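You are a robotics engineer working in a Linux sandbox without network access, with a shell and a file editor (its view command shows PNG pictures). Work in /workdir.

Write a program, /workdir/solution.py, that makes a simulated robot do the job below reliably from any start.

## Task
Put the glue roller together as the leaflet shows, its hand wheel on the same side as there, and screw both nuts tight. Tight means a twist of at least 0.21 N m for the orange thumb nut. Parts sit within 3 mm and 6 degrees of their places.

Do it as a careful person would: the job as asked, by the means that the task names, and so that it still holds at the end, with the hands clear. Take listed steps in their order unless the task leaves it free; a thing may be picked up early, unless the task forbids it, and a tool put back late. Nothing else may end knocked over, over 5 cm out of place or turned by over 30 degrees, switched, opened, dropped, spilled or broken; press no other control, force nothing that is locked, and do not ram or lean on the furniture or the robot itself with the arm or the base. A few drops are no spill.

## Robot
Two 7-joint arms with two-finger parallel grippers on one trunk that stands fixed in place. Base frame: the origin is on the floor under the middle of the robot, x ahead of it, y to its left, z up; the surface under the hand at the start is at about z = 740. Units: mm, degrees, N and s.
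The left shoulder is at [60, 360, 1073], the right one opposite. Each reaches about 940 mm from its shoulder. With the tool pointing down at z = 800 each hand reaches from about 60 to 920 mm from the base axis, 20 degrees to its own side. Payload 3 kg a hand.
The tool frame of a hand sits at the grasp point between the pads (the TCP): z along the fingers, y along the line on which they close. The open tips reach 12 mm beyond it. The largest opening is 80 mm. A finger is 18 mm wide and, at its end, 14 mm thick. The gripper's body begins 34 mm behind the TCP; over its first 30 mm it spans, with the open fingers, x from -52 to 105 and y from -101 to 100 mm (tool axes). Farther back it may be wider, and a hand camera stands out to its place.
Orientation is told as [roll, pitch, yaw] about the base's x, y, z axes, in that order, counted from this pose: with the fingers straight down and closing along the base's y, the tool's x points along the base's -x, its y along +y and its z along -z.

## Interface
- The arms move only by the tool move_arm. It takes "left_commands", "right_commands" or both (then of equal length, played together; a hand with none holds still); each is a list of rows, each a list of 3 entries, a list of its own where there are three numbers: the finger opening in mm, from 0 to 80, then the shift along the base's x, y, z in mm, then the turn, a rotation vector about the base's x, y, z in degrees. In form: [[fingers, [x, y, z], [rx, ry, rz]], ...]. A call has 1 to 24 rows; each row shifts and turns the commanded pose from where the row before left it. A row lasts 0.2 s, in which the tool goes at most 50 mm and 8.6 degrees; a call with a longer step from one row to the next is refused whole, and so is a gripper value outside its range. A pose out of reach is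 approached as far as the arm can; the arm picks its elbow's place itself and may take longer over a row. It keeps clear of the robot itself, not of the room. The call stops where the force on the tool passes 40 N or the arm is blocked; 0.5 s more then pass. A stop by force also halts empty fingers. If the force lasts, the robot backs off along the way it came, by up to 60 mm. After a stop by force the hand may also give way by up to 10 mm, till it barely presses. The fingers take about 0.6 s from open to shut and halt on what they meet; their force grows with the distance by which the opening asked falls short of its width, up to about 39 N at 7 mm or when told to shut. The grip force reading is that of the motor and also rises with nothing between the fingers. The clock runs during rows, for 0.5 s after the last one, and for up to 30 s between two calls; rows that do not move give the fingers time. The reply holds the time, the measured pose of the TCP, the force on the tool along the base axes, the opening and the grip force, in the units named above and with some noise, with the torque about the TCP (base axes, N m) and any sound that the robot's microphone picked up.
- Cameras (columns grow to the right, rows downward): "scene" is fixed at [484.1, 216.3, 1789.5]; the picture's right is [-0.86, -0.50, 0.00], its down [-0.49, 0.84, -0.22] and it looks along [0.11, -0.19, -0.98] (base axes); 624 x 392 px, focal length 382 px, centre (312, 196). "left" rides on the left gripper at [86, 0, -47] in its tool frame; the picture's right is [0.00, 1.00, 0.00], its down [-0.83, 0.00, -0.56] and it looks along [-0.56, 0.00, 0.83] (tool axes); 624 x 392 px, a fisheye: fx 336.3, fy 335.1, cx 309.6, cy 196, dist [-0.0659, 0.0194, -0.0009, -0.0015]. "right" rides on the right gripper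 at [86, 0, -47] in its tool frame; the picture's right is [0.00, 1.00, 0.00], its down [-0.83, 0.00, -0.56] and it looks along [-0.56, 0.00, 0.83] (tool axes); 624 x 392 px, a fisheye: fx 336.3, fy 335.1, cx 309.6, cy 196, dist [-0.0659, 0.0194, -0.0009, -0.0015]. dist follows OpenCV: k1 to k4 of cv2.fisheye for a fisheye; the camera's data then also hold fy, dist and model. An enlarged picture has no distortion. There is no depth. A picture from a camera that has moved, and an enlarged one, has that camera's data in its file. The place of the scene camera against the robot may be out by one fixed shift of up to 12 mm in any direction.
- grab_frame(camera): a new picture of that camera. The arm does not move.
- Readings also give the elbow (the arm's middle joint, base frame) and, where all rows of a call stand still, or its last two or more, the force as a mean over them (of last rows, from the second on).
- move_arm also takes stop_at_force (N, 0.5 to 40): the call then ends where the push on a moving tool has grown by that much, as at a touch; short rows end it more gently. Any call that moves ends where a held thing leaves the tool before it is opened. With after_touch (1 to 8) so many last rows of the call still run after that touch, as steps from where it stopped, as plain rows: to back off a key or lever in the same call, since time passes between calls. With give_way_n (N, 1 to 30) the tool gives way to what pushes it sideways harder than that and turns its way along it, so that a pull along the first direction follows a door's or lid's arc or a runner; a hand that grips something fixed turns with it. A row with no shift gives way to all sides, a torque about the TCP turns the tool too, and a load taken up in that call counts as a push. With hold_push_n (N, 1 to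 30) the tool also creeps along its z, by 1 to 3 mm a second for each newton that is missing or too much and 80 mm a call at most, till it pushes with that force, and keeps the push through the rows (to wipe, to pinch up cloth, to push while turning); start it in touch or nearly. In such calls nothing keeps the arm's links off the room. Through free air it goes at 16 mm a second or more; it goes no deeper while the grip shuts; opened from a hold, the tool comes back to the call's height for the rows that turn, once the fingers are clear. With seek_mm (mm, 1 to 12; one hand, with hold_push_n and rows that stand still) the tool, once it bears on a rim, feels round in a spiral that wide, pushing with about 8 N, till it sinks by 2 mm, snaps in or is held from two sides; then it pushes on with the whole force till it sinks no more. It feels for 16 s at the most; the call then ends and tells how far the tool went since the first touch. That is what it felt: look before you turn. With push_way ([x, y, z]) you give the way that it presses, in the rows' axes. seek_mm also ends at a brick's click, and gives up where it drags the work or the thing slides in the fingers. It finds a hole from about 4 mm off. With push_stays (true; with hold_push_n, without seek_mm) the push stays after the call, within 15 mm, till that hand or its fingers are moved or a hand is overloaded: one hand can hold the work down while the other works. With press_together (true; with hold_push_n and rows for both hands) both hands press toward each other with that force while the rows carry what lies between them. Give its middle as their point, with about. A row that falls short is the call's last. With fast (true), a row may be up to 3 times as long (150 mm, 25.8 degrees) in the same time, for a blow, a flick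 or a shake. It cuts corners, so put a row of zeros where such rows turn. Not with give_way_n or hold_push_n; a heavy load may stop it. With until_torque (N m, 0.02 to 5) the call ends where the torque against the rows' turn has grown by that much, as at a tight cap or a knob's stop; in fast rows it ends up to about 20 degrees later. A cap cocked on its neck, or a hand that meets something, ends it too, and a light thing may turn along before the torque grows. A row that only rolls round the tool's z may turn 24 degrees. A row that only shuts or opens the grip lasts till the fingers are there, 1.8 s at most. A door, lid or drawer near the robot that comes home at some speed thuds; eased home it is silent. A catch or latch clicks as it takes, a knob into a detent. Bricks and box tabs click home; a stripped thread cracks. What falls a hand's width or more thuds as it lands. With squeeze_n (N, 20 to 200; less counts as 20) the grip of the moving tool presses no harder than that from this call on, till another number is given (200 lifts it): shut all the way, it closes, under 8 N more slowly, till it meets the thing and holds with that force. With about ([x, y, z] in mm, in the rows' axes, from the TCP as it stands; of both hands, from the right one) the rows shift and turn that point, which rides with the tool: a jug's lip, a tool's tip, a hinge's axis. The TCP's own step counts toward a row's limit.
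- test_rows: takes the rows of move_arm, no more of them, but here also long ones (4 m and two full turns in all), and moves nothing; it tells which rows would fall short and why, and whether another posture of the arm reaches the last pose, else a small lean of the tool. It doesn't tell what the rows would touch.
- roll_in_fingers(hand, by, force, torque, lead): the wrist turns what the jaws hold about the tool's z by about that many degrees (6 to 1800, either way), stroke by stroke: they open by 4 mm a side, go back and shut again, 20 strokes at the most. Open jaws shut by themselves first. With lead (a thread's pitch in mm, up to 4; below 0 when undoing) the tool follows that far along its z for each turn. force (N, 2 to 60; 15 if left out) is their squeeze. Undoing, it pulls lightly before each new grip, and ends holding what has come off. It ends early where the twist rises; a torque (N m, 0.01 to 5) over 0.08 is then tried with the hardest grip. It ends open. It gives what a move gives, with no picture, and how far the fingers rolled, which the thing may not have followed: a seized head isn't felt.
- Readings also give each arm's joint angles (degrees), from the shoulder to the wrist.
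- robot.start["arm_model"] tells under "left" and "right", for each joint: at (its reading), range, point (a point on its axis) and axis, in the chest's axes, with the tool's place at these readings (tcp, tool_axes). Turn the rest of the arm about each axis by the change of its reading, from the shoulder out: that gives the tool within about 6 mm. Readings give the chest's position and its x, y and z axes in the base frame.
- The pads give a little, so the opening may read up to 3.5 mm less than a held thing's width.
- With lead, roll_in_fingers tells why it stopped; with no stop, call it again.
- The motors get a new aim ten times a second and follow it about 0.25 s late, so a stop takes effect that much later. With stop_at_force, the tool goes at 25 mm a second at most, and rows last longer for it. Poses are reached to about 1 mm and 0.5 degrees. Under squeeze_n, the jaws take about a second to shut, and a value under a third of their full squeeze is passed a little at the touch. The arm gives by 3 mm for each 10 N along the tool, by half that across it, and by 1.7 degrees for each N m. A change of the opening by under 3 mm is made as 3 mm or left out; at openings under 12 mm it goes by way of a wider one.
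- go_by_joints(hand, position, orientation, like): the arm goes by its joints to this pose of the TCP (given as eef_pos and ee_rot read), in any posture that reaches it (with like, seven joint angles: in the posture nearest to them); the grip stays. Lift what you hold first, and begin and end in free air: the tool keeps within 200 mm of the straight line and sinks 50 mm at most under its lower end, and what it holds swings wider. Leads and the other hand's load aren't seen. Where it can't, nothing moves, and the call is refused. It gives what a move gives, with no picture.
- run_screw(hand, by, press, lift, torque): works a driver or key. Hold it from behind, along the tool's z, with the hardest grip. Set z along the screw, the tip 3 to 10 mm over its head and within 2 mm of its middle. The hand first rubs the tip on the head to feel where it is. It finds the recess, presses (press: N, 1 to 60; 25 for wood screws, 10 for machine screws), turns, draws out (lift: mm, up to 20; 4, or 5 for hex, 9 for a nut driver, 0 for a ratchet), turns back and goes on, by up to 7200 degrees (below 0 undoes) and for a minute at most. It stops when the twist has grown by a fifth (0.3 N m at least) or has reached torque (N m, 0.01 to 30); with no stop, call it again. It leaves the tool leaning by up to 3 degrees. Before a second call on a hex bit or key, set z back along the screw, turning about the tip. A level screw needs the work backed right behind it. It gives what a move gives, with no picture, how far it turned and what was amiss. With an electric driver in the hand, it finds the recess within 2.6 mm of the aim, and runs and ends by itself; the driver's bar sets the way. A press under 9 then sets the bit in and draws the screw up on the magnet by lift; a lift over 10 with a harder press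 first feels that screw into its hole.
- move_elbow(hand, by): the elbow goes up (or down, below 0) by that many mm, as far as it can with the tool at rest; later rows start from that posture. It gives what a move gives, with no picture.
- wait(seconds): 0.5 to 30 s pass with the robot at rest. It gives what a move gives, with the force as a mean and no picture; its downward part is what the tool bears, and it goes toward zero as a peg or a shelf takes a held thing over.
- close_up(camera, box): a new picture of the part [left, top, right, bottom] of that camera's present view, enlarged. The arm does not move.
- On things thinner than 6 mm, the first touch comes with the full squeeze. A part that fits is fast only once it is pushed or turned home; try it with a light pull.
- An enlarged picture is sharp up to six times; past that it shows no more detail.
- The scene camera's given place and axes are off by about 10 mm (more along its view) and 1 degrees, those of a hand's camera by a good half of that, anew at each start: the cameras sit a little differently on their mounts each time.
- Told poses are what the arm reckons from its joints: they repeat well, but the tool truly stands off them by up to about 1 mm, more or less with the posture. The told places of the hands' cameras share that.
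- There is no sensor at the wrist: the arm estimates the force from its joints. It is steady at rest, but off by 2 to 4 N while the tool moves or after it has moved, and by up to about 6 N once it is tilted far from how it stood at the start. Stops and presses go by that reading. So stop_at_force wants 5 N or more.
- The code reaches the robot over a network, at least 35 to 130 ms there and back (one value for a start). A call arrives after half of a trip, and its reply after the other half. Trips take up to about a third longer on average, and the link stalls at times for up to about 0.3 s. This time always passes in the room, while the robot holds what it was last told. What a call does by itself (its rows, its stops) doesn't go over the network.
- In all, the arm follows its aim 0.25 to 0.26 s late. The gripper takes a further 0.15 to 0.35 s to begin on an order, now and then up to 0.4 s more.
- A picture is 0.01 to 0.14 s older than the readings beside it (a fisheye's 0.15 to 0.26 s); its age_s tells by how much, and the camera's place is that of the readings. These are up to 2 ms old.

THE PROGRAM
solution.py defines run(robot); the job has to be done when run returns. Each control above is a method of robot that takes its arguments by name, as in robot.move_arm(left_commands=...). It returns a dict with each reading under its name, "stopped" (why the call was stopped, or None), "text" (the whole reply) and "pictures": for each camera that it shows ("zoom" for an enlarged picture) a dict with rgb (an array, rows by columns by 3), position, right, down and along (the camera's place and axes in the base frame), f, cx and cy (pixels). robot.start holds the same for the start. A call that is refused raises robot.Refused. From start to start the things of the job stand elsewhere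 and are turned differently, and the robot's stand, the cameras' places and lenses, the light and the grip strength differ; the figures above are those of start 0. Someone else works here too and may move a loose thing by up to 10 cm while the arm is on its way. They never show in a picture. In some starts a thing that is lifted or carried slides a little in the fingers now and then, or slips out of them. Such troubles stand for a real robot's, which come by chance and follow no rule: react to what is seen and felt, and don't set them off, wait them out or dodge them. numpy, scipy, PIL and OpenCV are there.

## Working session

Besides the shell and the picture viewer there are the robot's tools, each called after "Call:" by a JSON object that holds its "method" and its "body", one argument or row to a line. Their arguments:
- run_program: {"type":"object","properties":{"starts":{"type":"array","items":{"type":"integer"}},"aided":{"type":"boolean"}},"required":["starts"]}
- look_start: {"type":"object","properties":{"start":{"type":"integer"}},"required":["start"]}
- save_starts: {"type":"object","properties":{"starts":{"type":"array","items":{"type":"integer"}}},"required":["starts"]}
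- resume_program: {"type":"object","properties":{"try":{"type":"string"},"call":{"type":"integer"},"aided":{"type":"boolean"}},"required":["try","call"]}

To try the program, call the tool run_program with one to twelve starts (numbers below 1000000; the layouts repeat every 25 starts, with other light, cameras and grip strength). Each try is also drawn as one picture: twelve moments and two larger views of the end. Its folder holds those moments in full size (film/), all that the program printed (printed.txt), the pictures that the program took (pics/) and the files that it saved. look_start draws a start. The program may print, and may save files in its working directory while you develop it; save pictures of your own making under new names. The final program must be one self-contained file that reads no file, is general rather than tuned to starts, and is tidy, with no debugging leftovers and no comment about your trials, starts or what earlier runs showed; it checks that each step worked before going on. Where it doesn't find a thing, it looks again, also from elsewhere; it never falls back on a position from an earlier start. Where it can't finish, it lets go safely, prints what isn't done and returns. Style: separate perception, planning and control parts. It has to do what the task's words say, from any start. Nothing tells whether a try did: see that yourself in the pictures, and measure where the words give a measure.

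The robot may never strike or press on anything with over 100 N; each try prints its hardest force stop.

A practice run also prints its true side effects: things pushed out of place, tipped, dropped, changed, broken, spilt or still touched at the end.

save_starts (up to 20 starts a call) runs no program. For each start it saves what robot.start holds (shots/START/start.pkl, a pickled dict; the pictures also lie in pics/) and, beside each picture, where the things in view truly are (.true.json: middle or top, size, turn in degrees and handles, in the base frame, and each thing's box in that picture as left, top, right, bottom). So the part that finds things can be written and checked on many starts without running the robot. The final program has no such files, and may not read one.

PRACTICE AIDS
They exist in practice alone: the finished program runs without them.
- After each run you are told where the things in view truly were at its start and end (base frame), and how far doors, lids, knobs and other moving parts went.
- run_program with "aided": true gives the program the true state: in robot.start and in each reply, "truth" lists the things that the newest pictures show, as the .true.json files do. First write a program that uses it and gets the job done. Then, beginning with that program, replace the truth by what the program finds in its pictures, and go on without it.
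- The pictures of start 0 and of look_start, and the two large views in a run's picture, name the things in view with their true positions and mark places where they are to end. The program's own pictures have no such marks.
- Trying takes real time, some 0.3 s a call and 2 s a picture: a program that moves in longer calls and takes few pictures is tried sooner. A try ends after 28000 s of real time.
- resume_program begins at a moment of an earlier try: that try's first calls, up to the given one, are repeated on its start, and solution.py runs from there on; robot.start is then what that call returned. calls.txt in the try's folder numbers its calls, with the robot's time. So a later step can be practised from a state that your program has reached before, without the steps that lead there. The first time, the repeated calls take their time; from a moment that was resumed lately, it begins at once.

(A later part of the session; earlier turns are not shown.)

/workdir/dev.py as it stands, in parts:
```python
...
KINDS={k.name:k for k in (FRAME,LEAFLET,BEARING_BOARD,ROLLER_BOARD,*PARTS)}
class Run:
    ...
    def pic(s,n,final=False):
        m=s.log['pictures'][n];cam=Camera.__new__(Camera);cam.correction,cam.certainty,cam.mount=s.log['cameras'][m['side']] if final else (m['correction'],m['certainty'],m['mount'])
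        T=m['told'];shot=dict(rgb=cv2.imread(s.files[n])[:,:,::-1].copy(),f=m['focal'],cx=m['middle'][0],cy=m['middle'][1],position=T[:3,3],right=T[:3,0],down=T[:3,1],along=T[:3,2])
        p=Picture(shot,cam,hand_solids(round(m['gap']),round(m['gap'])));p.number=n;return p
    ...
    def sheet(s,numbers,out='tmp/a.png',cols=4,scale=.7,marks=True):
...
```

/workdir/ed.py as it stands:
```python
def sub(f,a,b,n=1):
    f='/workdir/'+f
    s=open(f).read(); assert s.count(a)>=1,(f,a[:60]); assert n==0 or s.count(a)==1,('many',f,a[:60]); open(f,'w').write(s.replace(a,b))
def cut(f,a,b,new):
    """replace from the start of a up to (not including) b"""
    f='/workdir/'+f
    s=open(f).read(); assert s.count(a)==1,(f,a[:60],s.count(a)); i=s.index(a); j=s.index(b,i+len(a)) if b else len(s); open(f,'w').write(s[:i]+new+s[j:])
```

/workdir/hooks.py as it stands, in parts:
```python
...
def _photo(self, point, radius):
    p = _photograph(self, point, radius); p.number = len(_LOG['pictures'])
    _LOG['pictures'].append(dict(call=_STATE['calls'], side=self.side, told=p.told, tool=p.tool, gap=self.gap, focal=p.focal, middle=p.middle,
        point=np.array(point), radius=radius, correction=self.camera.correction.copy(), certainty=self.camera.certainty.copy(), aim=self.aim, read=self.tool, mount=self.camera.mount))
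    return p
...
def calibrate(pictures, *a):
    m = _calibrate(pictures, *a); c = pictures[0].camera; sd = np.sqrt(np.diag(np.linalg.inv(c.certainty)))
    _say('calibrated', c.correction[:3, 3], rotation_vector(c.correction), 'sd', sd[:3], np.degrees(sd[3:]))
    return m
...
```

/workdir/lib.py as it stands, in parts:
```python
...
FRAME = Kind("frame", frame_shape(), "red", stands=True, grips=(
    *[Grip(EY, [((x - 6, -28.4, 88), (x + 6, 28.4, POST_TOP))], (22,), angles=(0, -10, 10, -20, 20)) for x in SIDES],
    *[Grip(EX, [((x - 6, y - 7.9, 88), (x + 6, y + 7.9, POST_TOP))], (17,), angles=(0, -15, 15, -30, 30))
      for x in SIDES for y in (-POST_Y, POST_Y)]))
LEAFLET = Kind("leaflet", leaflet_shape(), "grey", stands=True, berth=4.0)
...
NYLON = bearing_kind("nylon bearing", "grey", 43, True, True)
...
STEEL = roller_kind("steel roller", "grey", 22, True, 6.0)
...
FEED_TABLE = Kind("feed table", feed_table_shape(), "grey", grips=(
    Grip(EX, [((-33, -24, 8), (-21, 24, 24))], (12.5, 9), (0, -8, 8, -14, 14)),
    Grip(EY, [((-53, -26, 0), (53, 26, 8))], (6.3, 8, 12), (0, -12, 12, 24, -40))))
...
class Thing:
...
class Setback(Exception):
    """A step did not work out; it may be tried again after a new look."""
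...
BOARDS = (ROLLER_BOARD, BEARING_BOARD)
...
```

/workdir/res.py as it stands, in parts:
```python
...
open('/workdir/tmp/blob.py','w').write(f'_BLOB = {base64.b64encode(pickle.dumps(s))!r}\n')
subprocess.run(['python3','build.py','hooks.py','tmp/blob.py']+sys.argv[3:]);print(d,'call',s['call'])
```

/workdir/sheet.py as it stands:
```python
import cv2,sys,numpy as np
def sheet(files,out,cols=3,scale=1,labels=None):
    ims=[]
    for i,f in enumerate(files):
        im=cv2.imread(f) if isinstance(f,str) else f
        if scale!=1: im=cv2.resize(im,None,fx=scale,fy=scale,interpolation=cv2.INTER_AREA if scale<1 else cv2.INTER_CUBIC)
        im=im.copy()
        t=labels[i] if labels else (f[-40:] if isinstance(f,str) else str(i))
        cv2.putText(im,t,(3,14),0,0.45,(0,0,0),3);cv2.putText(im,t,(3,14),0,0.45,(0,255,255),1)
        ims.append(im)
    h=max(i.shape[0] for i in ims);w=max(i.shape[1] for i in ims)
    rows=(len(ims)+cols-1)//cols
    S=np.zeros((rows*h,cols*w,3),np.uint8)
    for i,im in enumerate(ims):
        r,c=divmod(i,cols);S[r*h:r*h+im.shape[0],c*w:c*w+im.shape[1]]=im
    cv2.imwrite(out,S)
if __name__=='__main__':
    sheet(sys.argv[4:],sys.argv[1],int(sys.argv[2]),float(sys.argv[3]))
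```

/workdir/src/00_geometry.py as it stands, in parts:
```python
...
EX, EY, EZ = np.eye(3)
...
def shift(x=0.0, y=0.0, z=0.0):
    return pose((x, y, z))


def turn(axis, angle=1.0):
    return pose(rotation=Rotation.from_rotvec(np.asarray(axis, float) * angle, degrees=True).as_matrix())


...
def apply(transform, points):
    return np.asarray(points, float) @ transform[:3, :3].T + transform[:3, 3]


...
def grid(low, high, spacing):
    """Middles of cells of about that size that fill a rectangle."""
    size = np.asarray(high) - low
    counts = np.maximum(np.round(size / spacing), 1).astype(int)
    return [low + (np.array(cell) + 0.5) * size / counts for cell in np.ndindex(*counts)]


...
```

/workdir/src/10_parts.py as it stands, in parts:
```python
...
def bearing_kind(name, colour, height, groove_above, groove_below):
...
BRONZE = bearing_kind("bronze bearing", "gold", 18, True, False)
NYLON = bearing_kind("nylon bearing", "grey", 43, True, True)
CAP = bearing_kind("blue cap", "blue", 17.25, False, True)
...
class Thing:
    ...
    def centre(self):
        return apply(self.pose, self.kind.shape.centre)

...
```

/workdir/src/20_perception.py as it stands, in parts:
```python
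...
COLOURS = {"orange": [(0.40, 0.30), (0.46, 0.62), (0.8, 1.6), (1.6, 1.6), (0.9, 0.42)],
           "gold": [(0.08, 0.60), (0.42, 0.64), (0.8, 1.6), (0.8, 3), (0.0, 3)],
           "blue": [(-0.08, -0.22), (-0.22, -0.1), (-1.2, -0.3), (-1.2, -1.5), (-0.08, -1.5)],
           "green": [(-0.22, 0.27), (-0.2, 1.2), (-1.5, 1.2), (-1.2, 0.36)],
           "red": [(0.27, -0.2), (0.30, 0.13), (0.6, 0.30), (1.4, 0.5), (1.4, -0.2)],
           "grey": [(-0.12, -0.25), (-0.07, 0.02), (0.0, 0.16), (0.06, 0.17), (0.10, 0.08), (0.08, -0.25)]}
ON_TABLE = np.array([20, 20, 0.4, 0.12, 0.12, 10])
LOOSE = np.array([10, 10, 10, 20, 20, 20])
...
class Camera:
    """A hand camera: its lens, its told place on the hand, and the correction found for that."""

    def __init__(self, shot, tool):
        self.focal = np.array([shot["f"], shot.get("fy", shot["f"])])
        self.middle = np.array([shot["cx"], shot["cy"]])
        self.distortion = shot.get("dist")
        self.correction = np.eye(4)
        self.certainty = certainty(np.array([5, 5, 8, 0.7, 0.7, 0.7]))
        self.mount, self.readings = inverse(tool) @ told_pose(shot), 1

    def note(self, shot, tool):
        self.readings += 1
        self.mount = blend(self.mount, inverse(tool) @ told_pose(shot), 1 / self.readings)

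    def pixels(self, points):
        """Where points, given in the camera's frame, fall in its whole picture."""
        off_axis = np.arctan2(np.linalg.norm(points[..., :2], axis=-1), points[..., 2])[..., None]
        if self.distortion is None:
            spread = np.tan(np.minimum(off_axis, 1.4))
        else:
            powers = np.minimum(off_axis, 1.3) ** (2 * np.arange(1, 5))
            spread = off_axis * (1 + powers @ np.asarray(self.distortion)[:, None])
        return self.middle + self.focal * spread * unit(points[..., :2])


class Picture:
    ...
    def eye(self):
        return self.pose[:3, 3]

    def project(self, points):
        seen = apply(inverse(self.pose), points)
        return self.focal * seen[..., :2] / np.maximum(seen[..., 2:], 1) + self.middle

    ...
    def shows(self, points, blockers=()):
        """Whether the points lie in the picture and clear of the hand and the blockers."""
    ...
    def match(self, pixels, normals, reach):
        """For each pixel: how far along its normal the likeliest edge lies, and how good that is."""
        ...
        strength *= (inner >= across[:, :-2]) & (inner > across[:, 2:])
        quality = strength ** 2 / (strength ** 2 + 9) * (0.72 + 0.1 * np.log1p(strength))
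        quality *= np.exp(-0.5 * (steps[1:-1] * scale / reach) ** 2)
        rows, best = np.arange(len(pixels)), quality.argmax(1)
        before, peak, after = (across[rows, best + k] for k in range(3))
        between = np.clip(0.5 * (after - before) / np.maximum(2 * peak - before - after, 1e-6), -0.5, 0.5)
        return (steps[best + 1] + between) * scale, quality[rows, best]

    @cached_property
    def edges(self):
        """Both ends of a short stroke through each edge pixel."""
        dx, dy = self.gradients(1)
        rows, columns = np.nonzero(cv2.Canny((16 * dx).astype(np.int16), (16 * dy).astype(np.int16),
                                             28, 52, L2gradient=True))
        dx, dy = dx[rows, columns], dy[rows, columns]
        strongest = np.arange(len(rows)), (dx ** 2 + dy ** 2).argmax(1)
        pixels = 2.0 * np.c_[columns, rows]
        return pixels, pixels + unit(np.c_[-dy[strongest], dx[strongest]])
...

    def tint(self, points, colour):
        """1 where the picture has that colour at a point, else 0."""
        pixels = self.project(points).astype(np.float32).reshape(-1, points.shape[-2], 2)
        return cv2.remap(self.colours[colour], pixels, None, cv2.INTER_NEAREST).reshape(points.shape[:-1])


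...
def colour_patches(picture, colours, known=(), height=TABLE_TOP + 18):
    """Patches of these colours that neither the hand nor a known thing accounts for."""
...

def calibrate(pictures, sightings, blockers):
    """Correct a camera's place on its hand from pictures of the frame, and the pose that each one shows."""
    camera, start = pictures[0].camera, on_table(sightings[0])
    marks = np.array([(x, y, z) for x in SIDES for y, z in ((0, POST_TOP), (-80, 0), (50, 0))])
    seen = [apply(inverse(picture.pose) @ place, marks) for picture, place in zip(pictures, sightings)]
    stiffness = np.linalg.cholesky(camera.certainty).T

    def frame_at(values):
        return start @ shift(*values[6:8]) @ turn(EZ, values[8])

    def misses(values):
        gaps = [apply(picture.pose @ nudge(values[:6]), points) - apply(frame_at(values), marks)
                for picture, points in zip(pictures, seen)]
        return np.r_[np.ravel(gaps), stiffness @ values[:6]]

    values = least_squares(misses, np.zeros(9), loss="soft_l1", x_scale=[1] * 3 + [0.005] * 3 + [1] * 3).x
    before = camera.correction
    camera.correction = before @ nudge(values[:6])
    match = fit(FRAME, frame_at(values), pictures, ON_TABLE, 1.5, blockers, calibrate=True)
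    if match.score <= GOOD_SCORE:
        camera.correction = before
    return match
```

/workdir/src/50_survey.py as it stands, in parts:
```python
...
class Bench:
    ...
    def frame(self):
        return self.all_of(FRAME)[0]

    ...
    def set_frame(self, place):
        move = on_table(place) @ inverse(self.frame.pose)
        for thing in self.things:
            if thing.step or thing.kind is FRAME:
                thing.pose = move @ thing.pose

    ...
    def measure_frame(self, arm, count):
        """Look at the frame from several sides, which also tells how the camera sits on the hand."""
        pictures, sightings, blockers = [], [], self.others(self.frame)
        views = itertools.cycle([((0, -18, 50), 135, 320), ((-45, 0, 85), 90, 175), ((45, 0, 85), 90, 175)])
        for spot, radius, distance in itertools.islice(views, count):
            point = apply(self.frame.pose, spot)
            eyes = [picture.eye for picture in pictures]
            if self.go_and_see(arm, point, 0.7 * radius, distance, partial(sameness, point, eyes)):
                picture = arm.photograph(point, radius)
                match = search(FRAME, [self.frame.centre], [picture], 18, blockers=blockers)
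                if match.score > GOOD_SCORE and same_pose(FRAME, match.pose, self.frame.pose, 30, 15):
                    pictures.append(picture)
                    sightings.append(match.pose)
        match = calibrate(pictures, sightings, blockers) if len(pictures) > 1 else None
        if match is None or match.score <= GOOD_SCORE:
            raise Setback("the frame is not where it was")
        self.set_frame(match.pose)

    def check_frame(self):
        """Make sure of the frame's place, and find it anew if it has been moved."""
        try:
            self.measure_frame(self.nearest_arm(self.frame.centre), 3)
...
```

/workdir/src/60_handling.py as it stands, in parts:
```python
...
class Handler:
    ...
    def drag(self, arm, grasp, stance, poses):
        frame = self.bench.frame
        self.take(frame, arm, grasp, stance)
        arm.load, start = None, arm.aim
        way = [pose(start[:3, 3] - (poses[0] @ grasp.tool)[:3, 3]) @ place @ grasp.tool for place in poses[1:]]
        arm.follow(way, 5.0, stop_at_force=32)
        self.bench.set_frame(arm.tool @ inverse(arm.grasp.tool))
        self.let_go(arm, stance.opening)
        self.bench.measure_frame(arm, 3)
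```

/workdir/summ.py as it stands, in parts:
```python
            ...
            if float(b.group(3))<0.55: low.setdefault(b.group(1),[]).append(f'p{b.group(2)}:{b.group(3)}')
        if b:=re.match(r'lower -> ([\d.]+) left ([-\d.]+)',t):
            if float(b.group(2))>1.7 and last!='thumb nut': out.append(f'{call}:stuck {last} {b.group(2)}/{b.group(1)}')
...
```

```bash
cd /workdir && awk '$1>=363 && $1<=445' runs/022_start1/moves.txt | sed 's/  */ /g; s/stopped in row \([0-9]*\).*/TOUCH\1/; s/stop_at_force/s/; s/\[ /[/g; s/-0\. /0 /g' | grep "'s'" | cut -c1-200 | head -40; grep -h "^lower\|] lower" runs/022_start*/printed.txt | sed 's/  */ /g' | awk '{print $6,$8}' | tr '\n' ';'
```

```text
364 r 8 [0. 0. -7.] [0. 0. 0.] open 0 {'s': 6.0} | at [589.5 -52.8 892.1] lag [0 -0.4 2.6] [0.4 0 0.2] F [-0.3 -2.4 3.2] M [0.3 -0.1 0 ] gap 19.0 TOUCH8
365 r 3 [0. 0.4 -2.6] [-0.4 0. -0.2] open 0 {'s': 6.0} | at [589.6 -52.7 892.2] lag [0.1 -0.3 2.7] [0.2 0.2 -0.3] F [-2. -2.6 7.2] M [0.4 0. -0.1] gap 19.0 
366 r 13 [0. 0. -49.3] [0. 0. 0.] open 0 {'s': 6.0} | at [589.7 -53. 891.5] lag [0.2 -0.6 51.3] [0.3 0.1 -0.3] F [1.1 -2.8 1.8] M [0.3 0.1 0 ] gap 19.0 TOUCH2
367 r 13 [-0.2 0.6 -51.3] [-0.3 -0.1 0.3] open 0 {'s': 6.0} | at [589.8 -52.5 891.7] lag [0.3 -0.1 51.5] [-0.3 -0.2 -0.2] F [0. -2.8 1.1] M [0.4 -0.1 -0.2] gap 19.0 TOUCH2
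368 r 2 [0.2 -0.1 4.5] [0.6 0.1 0.3] open 0 {'s': 20} | at [590. -52.8 896.3] lag [0. -0.2 0.1] [0 0.2 0.1] F [-0.4 -1.1 0.3] M [0.2 -0.1 -0.2] gap 19.0 
373 r 8 [0. 0. -39.6] [0. 0. 0.] open 0 {'s': 12.0} | at [589.5 -53. 895.7] lag [0.1 0.2 0.3] [0.4 0. -0.1] F [-0.1 -2.5 2.1] M [0.3 -0.2 -0.1] gap 19.0 
377 r 1 [0. 0. 0.] [0. 0 -0.] open 0 {'s': 12.0} | at [589.3 -53.7 895.2] lag [-0.3 0 -0.4] [0 -0.1 0 ] F [-0.2 -1.8 3.5] M [0.3 0 -0.1] gap 19.0 
380 r 8 [0. 0. -7.] [0. 0. 0.] open 0 {'s': 6.0} | at [589.9 -54.6 888.2] lag [0.3 -0.9 -0.4] [-0.2 -0.1 -0.1] F [-1. -4.8 4.2] M [0.2 -0.1 -0.2] gap 19.0 
381 r 13 [0. 0. -48.7] [0. 0. 0.] open 0 {'s': 6.0} | at [590.1 -54.2 875.9] lag [0.5 -0.5 36. ] [-0.3 -0.1 -0.1] F [-0.2 -1.9 0.9] M [0.1 -0.2 -0.3] gap 19.0 TOUCH6
382 r 9 [-0.5 0.5 -36. ] [0.3 0.1 0.1] open 0 {'s': 6.0} | at [590.1 -54.1 875.6] lag [0.5 -0.4 35.7] [-0.3 -0.1 -0.1] F [-1.2 -1.1 2.3] M [0.1 -0.2 -0.3] gap 19.0 TOUCH3
383 r 7 [-0.8 0.4 19.6] [0.3 0. 0.1] open 0 {'s': 20} | at [589.2 -52.9 895.4] lag [-0.1 0.8 0.2] [0.6 0.1 0.3] F [-0.7 -3.8 0.1] M [0.5 -0.1 -0.2] gap 19.0 
388 r 8 [0. 0. -38.6] [0 0. 0.] open 0 {'s': 12.0} | at [590.1 -53.1 895.8] lag [-0.3 -0.1 -0.1] [0. 0.1 -0.1] F [-0.5 -2.5 2.3] M [0.2 0 -0.1] gap 19.0 
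391 r 8 [0. 0. -7.] [0. 0. 0.] open 0 {'s': 6.0} | at [590.2 -53.9 891.4] lag [-0.2 -0.9 2.5] [-0.1 0.1 -0.1] F [0.4 -3.2 2.5] M [0.3 0. 0 ] gap 19.0 TOUCH8
392 r 3 [0.2 0.9 -2.5] [0.1 -0.1 0.1] open 0 {'s': 6.0} | at [590.4 -53.9 891. ] lag [0 -0.9 2.1] [-0.1 0. -0.2] F [-0.1 -6.4 5.9] M [0.3 0.1 0 ] gap 19.0 
393 r 13 [0. 0. -49.6] [0. 0. 0.] open 0 {'s': 6.0} | at [590.6 -53.8 876.1] lag [0.2 -0.8 36.8] [-0.7 0.2 -0.1] F [-0.9 -6.1 0.4] M [0.2 -0.3 -0.1] gap 19.0 TOUCH5
394 r 10 [-0.2 0.8 -36.8] [0.7 -0.2 0.1] open 0 {'s': 6.0} | at [590.3 -53.6 875. ] lag [-0.1 -0.6 35.7] [-0.2 -0.1 -0.2] F [-1.9 -6.1 1.1] M [0.1 -0.3 -0.1] gap 19.0 TOUCH3
395 r 8 [-0.1 0.4 21. ] [0.2 0.3 0. ] open 0 {'s': 20} | at [590.6 -51.7 897. ] lag [0.4 1.5 1. ] [0.2 -0.3 0.1] F [-1.6 -3.1 0.5] M [0.5 -0.1 -0.3] gap 19.0 
400 r 8 [0. 0. -38.6] [0 0. -0.] open 0 {'s': 12.0} | at [589.7 -52.8 895.5] lag [-0.7 -0.2 -0.5] [0 0 -0.2] F [-0.6 -3. 3.5] M [0.4 -0.1 -0.1] gap 19.0 
403 r 8 [0. 0. -7.] [0. 0. 0.] open 0 {'s': 6.0} | at [590. -53.4 888.6] lag [-0.4 -0.8 -0.4] [0 0 -0.2] F [-1.3 -2.1 3.2] M [0.2 -0.1 -0.1] gap 19.0 
404 r 13 [0. 0. -49.1] [0. 0. 0.] open 0 {'s': 6.0} | at [590.4 -53.2 870.1] lag [0. -0.6 30.2] [-0.3 0 -0.2] F [-0.4 -2.3 2.5] M [0.1 -0.1 -0.2] gap 19.0 TOUCH7
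405 r 8 [0. 0.6 -30.2] [0.3 0. 0.2] open 0 {'s': 6.0} | at [590.2 -53. 869.6] lag [-0.2 -0.4 29.7] [0 0.2 -0.2] F [1. -3. 1.6] M [0.1 0. -0.1] gap 19.0 TOUCH2
406 r 9 [-0.4 0.2 26.2] [0. -0.3 0 ] open 0 {'s': 20} | at [589.6 -52.1 896.8] lag [-0.2 0.7 1. ] [0.1 -0.3 0.1] F [0.3 -3.6 0.3] M [0.5 -0.1 -0.1] gap 19.0 
410 r 24 [0. 0. -117.3] [0. 0. 0.] open 0 {'s': 12.0} | at [740.4 -279.1 817.7] lag [0 -0.4 14.8] [-0.1 0.1 -0.1] F [-1.7 -3. 2.7] M [0.2 -0.3 -0.2] gap 19.0 
411 r 3 [0. 0. -14.7] [0. 0. 0.] open 0 {'s': 12.0} | at [740.4 -279. 802.9] lag [0 -0.3 0 ] [-0.1 0.1 -0.1] F [-1.3 -3.6 2.8] M [0.3 -0.2 -0.3] gap 19.0 
412 r 8 [0. 0. -7.] [0. 0. 0.] open 0 {'s': 6.0} | at [740.2 -279.2 796.2] lag [-0.2 -0.5 0.3] [-0.1 0.1 -0.1] F [-1.1 -4.4 4. ] M [0.4 -0.3 -0.2] gap 19.0 
413 r 2 [0. 0. -5.] [0. 0. 0.] open 0 {'s': 6.0} | at [740.6 -278.9 791.3] lag [0.2 -0.2 0.4] [-0.1 0.1 -0.1] F [0. -3.3 2.7] M [0.3 -0.2 -0.1] gap 19.0 
414 r 5 [0. 0. -4.7] [0. 0. 0.] open 0 {'s': 6.0} | at [741.3 -279.2 789.8] lag [0.9 -0.5 3.6] [-0.1 0.1 -0.1] F [-1. -2. 2.8] M [0.2 -0.2 -0.2] gap 19.0 TOUCH5
415 r 4 [-0.9 0.5 -3.5] [0.1 -0.1 0.1] open 0 {'s': 6.0} | at [740.6 -278.9 789.5] lag [0.2 -0.2 3.2] [-0.2 -0.1 0.3] F [0.3 -3. 7.9] M [0.3 -0.1 -0.1] gap 19.0 
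417 r 8 [-0.1 0. 40. ] [0. 0. 0.] open 29 {'s': 12.0} | at [739.4 -278.9 825.7] lag [-0.9 -0.2 -0.6] [-0.2 0. 0.4] F [-0.4 -2.1 -0.4] M [0.4 -0.2 -0.2] gap 28.9 
439 r 16 [0. 0. -78.] [0 0. -0.] open 37 {'s': 12.0} | at [735.9 -270.7 829.4] lag [-0.2 -0.1 0.1] [-0.3 0.3 -0.1] F [-0.5 -3.5 2.3] M [0.5 -0.1 0 ] gap 36.9 
442 r 4 [-0.6 -0.2 -15.5] [0.3 -0.3 0. ] open 37 {'s': 12.0} | at [735.7 -270.8 813.7] lag [-0.4 -0.2 -0.6] [0.2 0.1 -0.1] F [-0.9 -4.2 3.8] M [0.5 -0.1 -0.1] gap 36.9 
443 r 5 [0. 0. -21.] [0. 0 0.] open 37 {'s': 12.0} | at [735.8 -271. 793.1] lag [-0.3 -0.4 -0.2] [0.2 0.1 -0.1] F [-0.6 -3.3 5.6] M [0.4 -0.1 0. ] gap 36.9 
444 r 3 [0. 0. -4.] [0. 0. 0.] open 37 {'s': 7} | at [735.7 -270.9 788.7] lag [-0.4 -0.3 -0.6] [0.1 0.2 -0.1] F [0.1 -2.3 4.6] M [0.3 0. 0. ] gap 36.9 
6.9 2.6;6.0 -0.2;44.3 0.0;43.0 0.4;12.6 0.0;64.5 0.8;15.0 -0.2;63.2 0.5;12.7 -0.2;11.6 -0.1;15.0 -0.4;10.8 0.3;15.0 -2.5;15.0 0.4;15.0 0.5;15.0 -0.3;6.3 0.3;43.5 -0.1;43.7 0.2;13.1 0.1;61.8 0.6;59.3 54.8;58.7 39.1;59.6 38.6;59.1 32.9;15.0 1.6;63.1 -0.4;12.7 -0.3;10.6 0.7;11.4 -0.1;16.6 0.3;15.0 0.2;15.0 -0.1;6.8 0.0;43.5 0.0;44.0 -0.1;14.3 0.6;6.5 0.4;43.7 0.2;43.8 0.2;13.0 0.1;62.9 -0.4;64.2 0.5;13.7 0.0;11.3 -0.1;10.6 0.4;16.5 0.3;16.6 0.3;10.1 6.1;10.2 7.0;9.6 0.3;15.0 1.3;15.0 0.6;15.0 0.6;15.0 0.1;15.0 0.1;15.0 1.3;15.0 1.1;15.0 0.7;15.0 0.1;15.0 0.4;7.5 0.5;43.6 -0.2;43.6 0.4;12.7 0.0;61.4 0.9;
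```

```bash
cd /workdir && grep -h "sound\|STOPPED" runs/022_start[0-5]/printed.txt | sed 's/.*STOPPED move_arm stopped in row [0-9]* (\([a-z]*\) hand)/\1/' | sort | uniq -c | sort -rn | head; for s in 0 1 2 3; do echo start $s; grep -h "STOPPED\|lower ->\|line_up ->" runs/022_start$s/printed.txt | sed 's/  */ /g; s/^\[\([0-9]*\)[^]]*\]/\1/; s/STOPPED move_arm stopped in row \([0-9]*\) (\(.\).*/S\1\2/; s/line_up -> \([a-z]*\) [a-z]* lean \([0-9]*\).*/\n\1 \2/; s/lower -> //' | tr '\n' ' ' | cut -c1-1500; echo; done
```

```text
     17 left: touch
     16 right: touch
      2 right: the held thing left the tool; the commanded pose is now the measured one
      1 left: the held thing left the tool; the commanded pose is now the measured one
start 0
248 S4l 296  glue 10 298 6.9 left 2.6 F[-0.5 1.2 7. ] 307  glue 11 309 6.0 left -0.2 F[1.4 0. 2.5] 335  bronze 0 338 44.3 left 0.0 F[-0.2 -0.9 0.7] 363  bronze 0 366 43.0 left 0.4 F[-0.7 0. 0.5] 393  steel 0 396 S7l 397 S4l 397 12.6 left 0.0 F[ 0.3 -0.7 -3. ] 438  nylon 7 441 64.5 left 0.8 F[-2.6 -0.4 4.8] 465 15.0 left -0.2 F[-1.8 -0.6 5.6] 497  nylon 0 500 63.2 left 0.5 F[-1. -0.3 5.4] 527  rubber 0 530 12.7 left -0.2 F[ 0.4 -0.5 2.3] 568  blue 11 571 11.6 left -0.1 F[-0.5 -0.1 2.1] 595 15.0 left -0.4 F[0.1 0.6 2.7] 628  blue 11 631 10.8 left 0.3 F[-1.1 0.7 2.2] 681 15.0 left -2.5 F[-0.3 1.1 1.2] 727 15.0 left 0.4 F[ 0.3 -0.3 0. ] 773 15.0 left 0.5 F[0. 1. 0.7] 818 15.0 left -0.3 F[-0.7 0.2 -0.5] 

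start 1
215  glue 10 217 6.3 left 0.3 F[-1.3 -3.6 8.6] 242  bronze 0 245 43.5 left -0.1 F[-0.9 -2.3 2.6] 270  bronze 11 273 43.7 left 0.2 F[ 0.3 -2.5 2.3] 300  steel 0 303 S7l 304 S4l 304 13.1 left 0.1 F[-0.9 0.4 -3.5] 331  nylon 0 334 61.8 left 0.6 F[-0.7 -3.1 3.4] 363  nylon 25 364 S8r 366 S2r 367 S2r 367 59.3 left 54.8 F[ 0. -2.8 1.1] 379  nylon 25 381 S6r 382 S3r 382 58.7 left 39.1 F[-1.2 -1.1 2.3] 390  nylon 25 391 S8r 393 S5r 394 S3r 394 59.6 left 38.6 F[-1.9 -6.1 1.1] 402  nylon 25 404 S7r 405 S2r 405 59.1 left 32.9 F[ 1. -3. 1.6] 414 S5r 415 15.0 left 1.6 F[ 0.3 -3. 7.9] 465  nylon 0 468 63.1 left -0.4 F[ 0. -4.2 3.4] 494  rubber 0 497 12.7 left -0.3 F[0.9 0.7 1. ] 528  blue 10 531 10.6 left 0.7 F[-0.3 -5.9 5.5] 556  blue 21 559 11.4 left -0.1 F[ 0.1 -2.4 2.3] 584  bridge 0 587 16.6 left 0.3 F[-1. -3.3 3.1] 627 15.0 left 0.2 F[-0.3 -1.5 2.4] 670 15.0 left -0.1 F[ 0. -2. 2.] 704 S4r 

start 2
215  glue 10 217 6.8 left 0.0 F[-1. 1. 6.3] 247  bronze 0 250 43.5 left 0.0 F[-0.3 0. -0.3] 269 S6r 318  bronze 0 321 44.0 left -0.1 F[0.4 1.7 0.9] 348  steel 10 351 S6l 352 S4l 352 14.3 left 0.6 F[-0.5 1.1 -3.1] 

start 3
302  glue 0 304 6.5 left 0.4 F[-0.8 1.6 3.9] 331  bronze 1 334 43.7 left 0.2 F[-0.7 -0.3 0. ] 359  bronze 1 362 43.8 left 0.2 F[-0.2 0.7 0.1] 392  steel 1 395 S7l 396 S4l 396 13.0 left 0.1 F[-1.4 0.3 -2.2] 423  nylon 0 426 62.9 left -0.4 F[-0.9 -1. 0.3] 451  nylon 10 454 64.2 left 0.5 F[-0.6 -0.4 6. ] 480  rubber 0 483 S6l 484 S3l 484 13.7 left 0.0 F[-0.9 0.7 -1.2] 514  blue 14 517 11.3 left -0.1 F[-0.8 -1.5 1.3] 542  blue 10 545 10.6 left 0.4 F[-1.4 1. 2.1] 574  bridge 0 577 16.5 left 0.3 F[-1.7 -0.6 0.5] 605  bridge 7 608 16.6 left 0.3 F[ 0.1 -1. 0.8] 633  thumb 0 634 S6r 635 S4r 635 10.1 left 6.1 F[-0.5 -0.1 1.3] 662  thumb 0 663 S5r 665 S4r 666 S4r 666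 10.2 left 7.0 F[3.2 2.5 0.7] 692  feed 0 694 9.6 left 0.3 F[-0.9 -0.5 0.9] 
```

```bash
cd /workdir && sed -n '1,/STATE surveyed/p' runs/022_start2/printed.txt | grep -v " frame \|calibrated" | sed 's/  */ /g; s/ r[0-9]*\]/]/' | cut -c1-330 | head -60; ./py -c "
import json,glob
for t in json.load(open(glob.glob('/workdir/shots/2/pics/*scene*.true.json')[0])): print(t['name'][:22],t.get('centre') or t.get('top'),t.get('size'),t.get('turn'))" 2>&1 | head -30
```

```text
[4 6s] search leaflet p[0] 0.60 seen 0.99 tint 0.77 [904.1 8. 746.2] [ -0. -0.4 -86.9] 
[36 60s] fit leaflet p[7, 8, 9, 10] 0.59 seen 0.15 tint 0.27 [906.9 6.1 740.8] [ 0.1 -0.2 -86.3] moved [2.1 2.7 0.8] [ 0.1 -0.2 0.7]
[36 60s] search roller board p[7, 8, 9, 10] 0.58 seen 0.43 tint 1.00 [717.8 325.4 740. ] [ 0. -0.1 -91.6] 
[36 60s] search bearing board p[7, 8, 9, 10] 0.62 seen 0.46 tint 1.00 [717.8 324.7 740. ] [ 0. -0.1 88.3] 
[36 60s] patches grey 714,289 a204 | gold 623,352 a6212 | green 718,329 a3241 | grey 718,382 a224 | grey 509,372 a495 | green 722,344 a1917 | grey 721,380 a219 | grey 872,373 a3014
[68 119s] fit leaflet p[17, 18, 19, 20] 0.87 seen 0.09 tint 0.27 [907.2 5.2 740.6] [ 0.1 -0.1 -85.9] moved [0.9 0.2 0.6] [ 0.1 -0.1 0.3]
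[68 119s] search bearing board p[17, 18, 19, 20] 0.66 seen 0.50 tint 1.00 [ 708.7 -241.8 739.5] [ 0.2 -0.1 90. ] 
[68 119s] patches blue 561,-281 a818 | gold 667,-395 a582 | grey 692,-340 a994 | grey 740,-568 a1521 | orange 609,-332 a804 | blue 559,-276 a805 | gold 719,-248 a768 | grey 593,-179 a4862 | grey 777,-287 a502 | orange 755,-199 a750 | blue 852,-279 a926 | gold 950,-340 a9889 | grey 776,-288 a1210 | grey 886,-547 a1128 | blue 852,
[88 130s] search steel roller p[21, 30] 0.23 seen 0.68 tint 0.16 [ 712.1 -347. 780.1] [ 0. -18.9 -178.3] 
[88 130s] search nylon bearing p[21, 30] 0.34 seen 0.97 tint 0.50 [ 686.3 -349.3 764.4] [ 9.3 -56.4 -7.9] 
[88 130s] search bridge bar p[21, 30] 0.73 seen 1.00 tint 0.85 [ 692.6 -340.4 752.6] [ 0.1 3.7 120.9] 
[88 130s] search feed table p[21, 30] 0.45 seen 0.95 tint 0.13 [ 686.4 -369.8 790.9] [-83.7 -31.1 -3.3] 
[88 130s] search bronze bearing p[22, 31] 0.74 seen 1.00 tint 0.93 [ 668.9 -399.2 749. ] [ 0.3 -0.4 100.7] 
[88 130s] search thumb nut p[22, 31] 0.31 seen 1.00 tint 0.00 [ 666.7 -390.2 751.3] [ 82.6 -42.7 18.3] 
[88 130s] search bronze bearing p[25, 32] 0.52 seen 1.00 tint 0.00 [ 622.7 -358.8 769.2] [ 82.7 45.4 174.6] 
[88 130s] search thumb nut p[25, 32] 0.76 seen 1.00 tint 1.00 [ 607.1 -331.9 748.8] [ -0.3 0.2 -59.2] 
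[88 130s] search bronze bearing p[26, 33] 0.14 seen 0.92 tint 0.00 [ 740.2 -202.6 763.8] [ 70.2 4.3 142. ] 
[88 130s] search thumb nut p[26, 33] 0.78 seen 1.00 tint 1.00 [ 751.4 -198.2 748.5] [ -0.1 0. -65.7] 
[88 130s] search steel roller p[27, 34] 0.16 seen 0.75 tint 0.19 [ 776.6 -274.1 774. ] [ 0. -21.6 -115.5] 
[88 130s] search nylon bearing p[27, 34] 0.21 seen 0.82 tint 0.58 [ 771.3 -295.1 756.5] [ 84.3 -29.6 146.8] 
[88 130s] search bridge bar p[27, 34] 0.75 seen 1.00 tint 0.80 [ 776.3 -288.2 752.3] [ 0.1 -0. -34.1] 
[88 130s] search feed table p[27, 34] 0.22 seen 0.88 tint 0.22 [ 756.9 -305.4 785.2] [-113.5 -24. -118.9] 
[88 130s] search glue trough p[28, 35] 0.22 seen 0.70 tint 0.27 [ 736.8 -238.2 795.5] [ 90.9 -59.6 -58.1] 
[88 130s] search bronze bearing p[28, 35] 0.80 seen 1.00 tint 0.97 [ 719.4 -248.7 756.9] [ 0.1 -0.2 85. ] 
[88 130s] search blue cap p[29, 36] 0.74 seen 1.00 tint 1.00 [ 560.2 -279.5 753.2] [ 0.1 -29.3 47.4] 
[91 149s] search steel roller p[23, 37] 0.17 seen 0.91 tint 0.78 [ 594.3 -195.2 774. ] [ 0. -18.8 -119.3] 
[91 149s] search nylon bearing p[23, 37] 0.34 seen 0.98 tint 0.82 [ 620.9 -154.4 761.7] [-69. -74.3 35.1] 
[91 149s] search feed table p[23, 37] 0.76 seen 1.00 tint 0.97 [ 594.5 -181.1 748.8] [ -0.4 -0.2 -124. ] 
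[94 158s] search steel roller p[24, 38] 0.22 seen 1.00 tint 0.08 [ 716.3 -591.6 780.7] [ 0. 0.3 -90.1] 
[94 158s] search nylon bearing p[24, 38] 0.41 seen 1.00 tint 0.10 [ 717.8 -555.4 777. ] [ 56.9 -38. 0.3] 
[104 170s] search glue trough p[39, 42] 0.34 seen 0.98 tint 0.67 [ 932.6 -300.7 793. ] [48.9 40.4 91.5] 
[104 170s] search blue cap p[40, 43] 0.71 seen 1.00 tint 1.00 [ 853.3 -278.8 752.1] [ -0.1 -29.2 -143.9] 
[104 170s] search glue trough p[41, 44] 0.38 seen 1.00 tint 0.83 [ 937. -315.1 778.2] [ 38.4 -28.4 131.3] 
[110 182s] search glue trough p[45, 46] 0.31 seen 1.00 tint 0.92 [ 946.3 -323.8 765.2] [ 42.6 -0.9 108.1] 
[116 194s] search steel roller p[47, 48] 0.16 seen 1.00 tint 0.05 [ 912.9 -553.1 775.2] [ 0. -0.3 90. ] 
[116 194s] search nylon bearing p[47, 48] 0.32 seen 1.00 tint 0.13 [ 909.5 -541.5 778.3] [ 32.5 -25.6 0.3] 
[125 210s] search glue trough p[49, 51] 0.79 seen 1.00 tint 1.00 [625. 354.5 749. ] [ 0.1 -0.1 -113. ] 
[125 210s] search rubber roller p[50, 52] 0.70 seen 0.95 tint 0.97 [720.6 334.9 771.4] [ 0. -0.1 -91.6] 
[131 223s] search steel roller p[53, 54] 0.59 seen 0.99 tint 0.48 [885.6 399. 764.8] [ 0. -5.2 -152.2] 
[131 223s] search nylon bearing p[53, 54] 0.31 seen 1.00 tint 0.65 [874.5 396.1 761.7] [ 43.4 -65.4 168.7] 
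[137 236s] search nylon bearing p[55, 56] 0.28 seen 1.00 tint 0.00 [515.3 371. 745.9] [ 88. 4.7 180. ] 
[149 254s] fit leaflet p[57, 58, 59, 60] 0.77 seen 0.11 tint 0.58 [908.1 4.6 740.4] [ 0.1 0.3 -85.5] moved [0.6 0.9 0.4] [0.1 0.3 0.4]
[149 254s] patches 
[162 276s] fit leaflet p[61, 62, 63, 64] 0.72 seen 0.11 tint 0.50 [908.8 5.7 739.7] [ -0.2 -0.1 -86. ] moved [-1. 0.7 -0.3] [-0.2 -0.1 -0.5]
[162 276s] patches orange 658,-525 a372 | grey 501,-170 a862 | gold 954,-358 a12163 | gold 949,-263 a4068
[168 288s] search nylon bearing p[65, 66] 0.27 seen 1.00 tint 0.00 [ 492.2 -154.6 764.4] [-43.4 -70.6 45. ] 
[168 288s] STATE surveyed
Traceback (most recent call last):
  File "<string>", line 3, in <module>
    for t in json.load(open(glob.glob('/workdir/shots/2/pics/*scene*.true.json')[0])): print(t['name'][:22],t.get('centre') or t.get('top'),t.get('size'),t.get('turn'))
                                                                                             ~^^^^^^^^
TypeError: string indices must be integers, not 'str'
```

```bash
cd /workdir && cat > tmp/t.py <<'E'
from dev import *
r=Run('022_start2')
r.sheet([17,18,19,20,61,62,63,64],cols=4,scale=.6,marks=False)
E
./py tmp/t.py
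```

```text
(no output)
```

View /workdir/tmp/a.png

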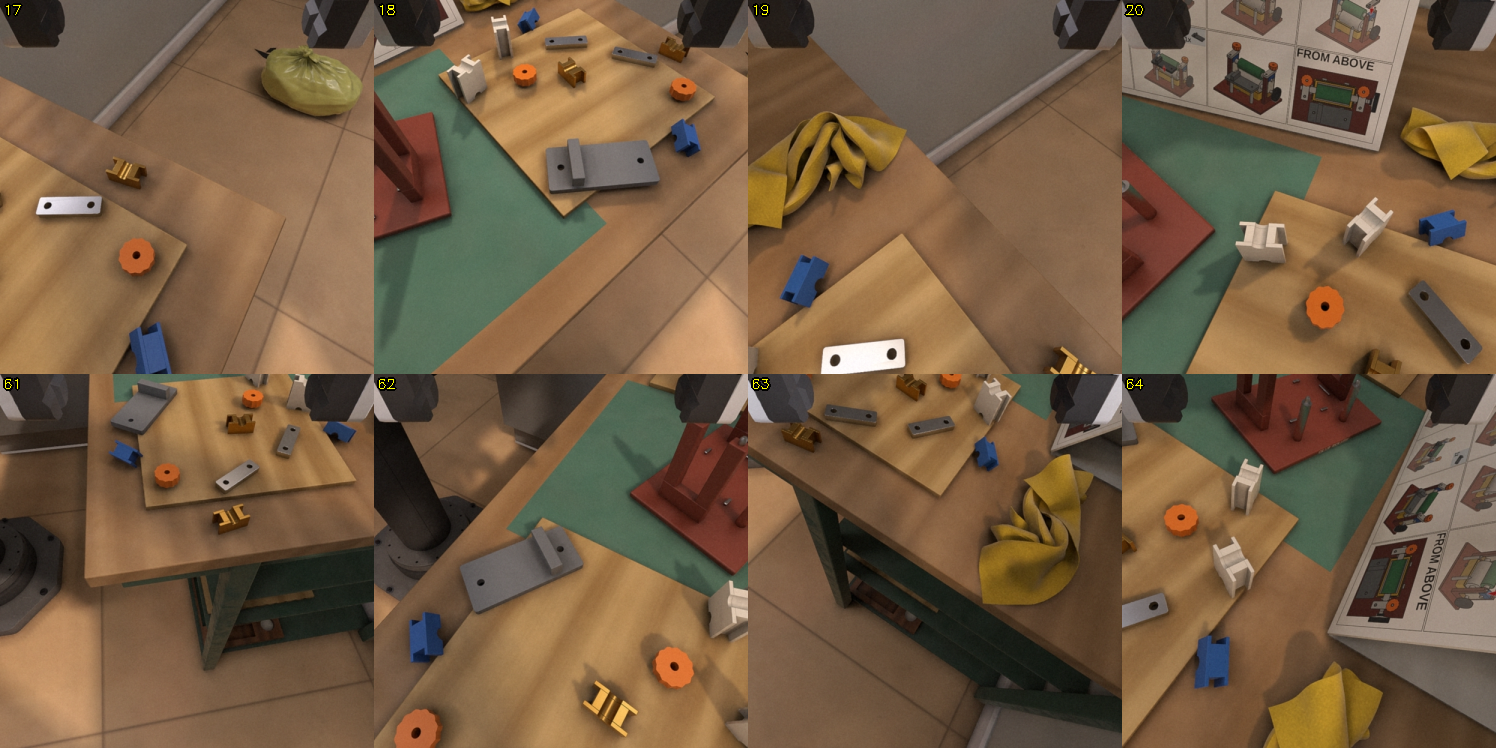

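```bash
cd /workdir && ./py -c "
import json,glob
f=glob.glob('/workdir/shots/2/pics/*right*.true.json')[0];d=json.load(open(f));print(type(d),list(d.keys()));
for k,v in d.items(): print(k,str(v)[:700])"; ls shots | tr '\n' ' '; ls runs/022_start2; cat > tmp/t.py <<'E'
from dev import *
def chroma(rgb): 
    l=np.log(rgb.astype(float)+8);return np.c_[l[:,0]-l[:,1],l[:,1]-l[:,2],rgb.mean(1)]
def sample(p,pts,bl):
    ok=p.shows(pts,bl);u=p.project(pts[ok]).astype(int);return cv2.blur(p.rgb,(3,3))[u[:,1],u[:,0]]
for s in range(6):
    r=Run(f'022_start{s}');th=[Thing(KINDS[n],T) for n,T,k in r.log['first']]
    if s==2: th+=[Thing(NYLON,shift(779,-133,769.5)),Thing(NYLON,shift(822,-211,769.5))]
    last=r.log['states']['surveyed']['call']
    for side in ('left','right'):
        pics=[r.pic(n) for n,m in enumerate(r.log['pictures']) if m['side']==side and m['call']<last][:30];out=[]
        for name,kind in (('paper',LEAFLET),('frame',FRAME),('nylon',NYLON),('feed',FEED_TABLE),('steel',STEEL),('board',None),('mat',FRAME)):
            vals=[]
            for t in th:
                if t.kind is kind or kind is None and t.kind in BOARDS:
                    if name=='paper': pts=apply(shift(z=5)@turn(EX,60),[(x,y,0) for x in range(-200,200,9) for y in range(10,290,9)])
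                    elif name=='frame': pts=np.array([(x,y,10) for x in range(-90,90,9) for y in range(-80,45,9)])
                    elif name=='mat': pts=np.array([(x,y,0) for x in range(-120,121,8) for y in range(-108,73,8) if abs(x)>105 or y<-93 or y>57])
                    elif name=='board': pts=np.array([(x,y,8) for x in range(-110,110,15) for y in range(-110,110,15)])
                    else: pts=kind.shape.inner
                    for p in pics: vals.append(sample(p,apply(t.pose,pts),[o for o in th if o is not t]))
            v=np.vstack(vals) if vals else []
            if len(v)<20: out.append(f'{name} -');continue
            c=chroma(v)
            if name=='paper': c=c[c[:,2]>np.percentile(c[:,2],50)]
            m=np.median(c,0);out.append(f'{name} {m[0]:.2f},{m[1]:.2f},{m[2]:.0f}')
        print(s,side[0],' | '.join(out))
E
./py tmp/t.py
```

```text
<class 'dict'> ['time_s', 'things']
time_s 0.0
things [{'name': 'glue roller frame', 'centre': [748.0, 38.0, 804.0], 'size': [200.0, 140.0, 128.0], 'yaw': 71.0, 'tilt': 0, 'foot_top_z': [740.0, 868.0], 'box': [436, 186, 595, 331]}, {'name': 'glue trough', 'centre': [625.0, 355.0, 763.0], 'size': [108.0, 58.0, 30.0], 'yaw': -113.0, 'tilt': 0, 'foot_top_z': [748.0, 778.0], 'box': [631, 156, 666, 211]}, {'name': 'steel glue roller', 'centre': [874.0, 393.0, 767.0], 'size': [198.0, 50.0, 50.0], 'yaw': -152.0, 'tilt': 8, 'foot_top_z': [730.0, 804.0], 'box': [591, 245, 628, 303]}, {'name': 'rubber pressure roller', 'centre': [721.0, 336.0, 772.0], 'size': [172.0, 36.0, 36.0], 'yaw': -91.0, 'tilt': 0, 'foot_top_z': [754.0, 790.0], 'box': [605, 218, 64
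0 1 10 11 12 13 14 15 16 17 18 19 2 20 21 22 23 24 25 26 27 3 4 5 50 51 6 7 8 9 calls.txt
film
film.png
log.pkl
moves.txt
pics
printed.txt
solution.py
0 l paper 0.08,0.08,191 | frame 0.47,0.07,83 | nylon 0.10,0.11,93 | feed -0.03,-0.09,127 | steel 0.03,0.02,107 | board 0.22,0.32,118 | mat -0.24,0.13,89
0 r paper 0.09,0.09,186 | frame 0.50,0.10,83 | nylon 0.07,0.06,152 | feed 0.00,-0.07,121 | steel 0.15,0.17,75 | board 0.20,0.30,143 | mat -0.23,0.13,94
1 l paper 0.04,0.05,163 | frame 0.46,0.10,66 | nylon 0.04,0.10,91 | feed -0.02,-0.02,84 | steel 0.02,0.03,92 | board 0.20,0.34,93 | mat -0.29,0.13,71
1 r paper 0.08,0.07,150 | frame 0.53,0.13,63 | nylon 0.09,0.11,90 | feed 0.02,-0.01,87 | steel 0.08,0.10,43 | board 0.23,0.36,101 | mat -0.24,0.14,72
2 l paper 0.08,0.10,153 | frame 0.60,0.20,65 | nylon 0.16,0.23,91 | feed 0.06,0.06,75 | steel 0.10,0.12,64 | board 0.26,0.42,86 | mat -0.22,0.20,70
2 r paper 0.09,0.09,152 | frame 0.62,0.20,66 | nylon 0.16,0.18,112 | feed 0.06,0.03,100 | steel - | board 0.27,0.44,117 | mat -0.21,0.19,79
3 l paper -0.04,0.04,210 | frame 0.36,0.06,89 | nylon -0.04,0.11,108 | feed -0.10,-0.07,121 | steel -0.06,0.01,99 | board 0.11,0.32,122 | mat -0.36,0.10,101
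3 r paper 0.03,0.07,172 | frame 0.44,0.12,79 | nylon 0.06,0.12,103 | feed -0.04,-0.03,117 | steel 0.03,0.09,56 | board 0.16,0.32,128 | mat -0.30,0.14,91
4 l paper 0.06,0.10,235 | frame 0.50,0.14,99 | nylon 0.03,0.18,112 | feed 0.02,0.00,128 | steel 0.09,0.10,123 | board 0.23,0.41,147 | mat -0.22,0.19,111
4 r paper 0.08,0.14,204 | frame 0.54,0.19,83 | nylon 0.07,0.15,119 | feed 0.03,0.03,119 | steel - | board 0.21,0.39,145 | mat -0.22,0.21,102
5 l paper -0.00,0.06,215 | frame 0.41,0.11,87 | nylon 0.06,0.18,125 | feed - | steel -0.00,0.07,109 | board 0.15,0.37,124 | mat -0.33,0.13,100
5 r paper 0.07,0.09,186 | frame 0.50,0.14,80 | nylon 0.10,0.09,122 | feed 0.00,-0.03,123 | steel 0.13,0.14,93 | board 0.20,0.34,134 | mat -0.25,0.15,96
```

```bash
cd /workdir && cat > tmp/e.py <<'E'
from ed import *
P='src/20_perception.py'
sub(P,'''           "grey": [(-0.12, -0.25), (-0.07, 0.02), (0.0, 0.16), (0.06, 0.17), (0.10, 0.08), (0.08, -0.25)]}
''','''           "grey": [(-0.12, -0.25), (-0.07, 0.02), (0.0, 0.15), (0.06, 0.16), (0.10, 0.08), (0.08, -0.25)],
           "white": [(-0.04, -0.02), (-0.04, 0.15), (0.04, 0.26), (0.13, 0.24), (0.17, 0.16), (0.13, -0.02)]}
FRAME_RED = np.array([0.49, 0.13])
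''')
sub(P,'''        self.correction = np.eye(4)
''','''        self.correction, self.cast = np.eye(4), np.zeros(2)
''')
sub(P,'''"""A hand camera: its lens, its told place on the hand, and the correction found for that."""''','''"""A hand camera: its lens, its told place on the hand, the correction found for that, and its colour cast."""''')
cut(P,'''    @cached_property
    def colours(self):''','''    def tint(''','''    def chroma(self):
        image = np.log(cv2.GaussianBlur(self.rgb.astype(np.float32), (0, 0), 1.3) + 8)
        return image[..., :2] - image[..., 1:]

    @cached_property
    def colours(self):
        """A mask for each colour."""
        cells = np.clip((self.chroma() - self.camera.cast + 2) * 100, 0, 499).astype(int)
        return {name: cv2.fillPoly(np.zeros((500, 500), np.uint8), [np.int32((np.array(corners) + 2) * 100)],
                                   1)[cells[..., 1], cells[..., 0]] for name, corners in COLOURS.items()}

''')
sub(P,'''def calibrate(pictures, sightings, blockers):''','''def colour_cast(pictures, frame, blockers):
    """By how much the light and the camera tint things, judged by the frame's red base."""
    points, samples = apply(frame.pose, [(*spot, 10) for spot in grid((-90, -80), (90, 45), 9)]), []
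    for picture in pictures:
        columns, rows = picture.project(points[picture.shows(points, [frame, *blockers])]).astype(int).T
        samples.append(picture.chroma()[rows, columns])
    return (np.median(np.vstack(samples), 0) - FRAME_RED) * (0.7, 1.0)


def calibrate(pictures, sightings, blockers):''')
sub('src/50_survey.py','''            raise Setback("the frame is not where it was")
        self.set_frame(match.pose)

    def check''','''            raise Setback("the frame is not where it was")
        self.set_frame(match.pose)
        if not arm.camera.cast.any():
            arm.camera.cast = colour_cast(pictures, self.frame, blockers)

    def check''')
sub('src/10_parts.py','bearing_kind("nylon bearing", "grey"','bearing_kind("nylon bearing", "white"')
sub('dev.py',"        T=m['told'];","        cam.cast=m.get('cast',np.zeros(2));T=m['told'];")
sub('hooks.py',"mount=self.camera.mount))","mount=self.camera.mount, cast=self.camera.cast))")
sub('hooks.py',"'sd', sd[:3], np.degrees(sd[3:]))","'sd', sd[:3], np.degrees(sd[3:]), 'cast', 100 * c.cast)")
E
./py tmp/e.py; python3 build.py lib; cat > tmp/t.py <<'E'
from dev import *
ims=[];labels=[]
for s,k in ((0,1),(1,1),(2,1),(3,1),(4,1),(5,1),(2,0),(5,0)):
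    r=Run(f'022_start{s}');th=[Thing(KINDS[n],T) for n,T,_ in r.log['first']];frame=th[0] if th[0].kind is FRAME else th[1]
    cal=[e for e in r.events if e['what']=='fit' and e['kind']=='frame'][k]
    cast=colour_cast([r.pic(n) for n in cal['pictures']],frame,[])
    ev=[e for e in r.events if e['what']=='patches'][k];known=[Thing(KINDS[n],T) for n,T in ev['things']]
    print(s,k,cast)
    for n in ev['pictures'][1::2] if k else ev['pictures'][:4:2]:
        p=r.pic(n);p.camera.cast=cast
        print('   ',n,' | '.join(f'{q.centre[0]:.0f},{q.centre[1]:.0f} a{q.area:.0f}' for q in colour_patches(p,['white'],known)))
        im=p.rgb[:,:,::-1].copy();im[p.colours['white']>0]=(255,0,255);ims.append(np.ascontiguousarray(im[::-1,::-1]));labels.append(f'{s} {n}')
sheet(ims,'tmp/a.png',6,.4,labels)
E
./py tmp/t.py
```

```text
0 1 [-0.01 -0.04]
    18 607,-307 a1572 | 437,-206 a2194 | 672,-254 a1079 | 561,-112 a744 | 625,-86 a1750 | 483,-18 a318 | 489,78 a4482 | 850,-112 a1145
    20 802,-317 a373 | 874,-251 a1089 | 859,-108 a1466 | 1225,-220 a830
1 1 [ 0.01 -0.02]
    18 572,-241 a6077 | 783,-316 a192 | 816,-148 a1957
    20 789,-320 a428 | 806,-149 a1337
2 1 [0.08 0.05]
    18 605,-157 a1859 | 795,-139 a2007 | 678,-348 a346 | 844,-224 a1255 | 746,-441 a2468
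    20 775,-288 a1225 | 782,-130 a1350 | 828,-212 a1206
3 1 [-0.06 -0.03]
    19 775,-227 a801 | 490,-220 a7520 | 670,-190 a5245 | 495,48 a16442 | 286,85 a139
    20 779,-317 a2175 | 868,-261 a1005 | 781,-221 a1287 | 669,-189 a5669 | 520,-204 a859 | 842,-112 a1570 | 501,5 a9454
4 1 [-0.    0.04]
    18 615,-176 a4884 | 706,-264 a180 | 849,-311 a344 | 848,-77 a1550
    20 734,-248 a402 | 875,-317 a775 | 841,-77 a1009 | 1225,-210 a563
5 1 [-0.02 -0.01]
    18 412,-154 a322 | 581,-249 a784 | 489,-12 a230 | 787,-259 a804 | 823,-179 a503
    20 786,-268 a1093 | 845,-300 a921 | 835,-178 a989 | 1224,-207 a127
2 0 [0.07 0.06]
    7 715,288 a280 | 463,347 a7819 | 412,83 a12436 | 426,-85 a2691
    9 776,-144 a1148 | 825,-219 a798
5 0 [-0.07 -0.03]
    7 479,235 a9018 | 715,223 a194 | 873,303 a3429
    9 704,215 a323 | 871,293 a5829
```

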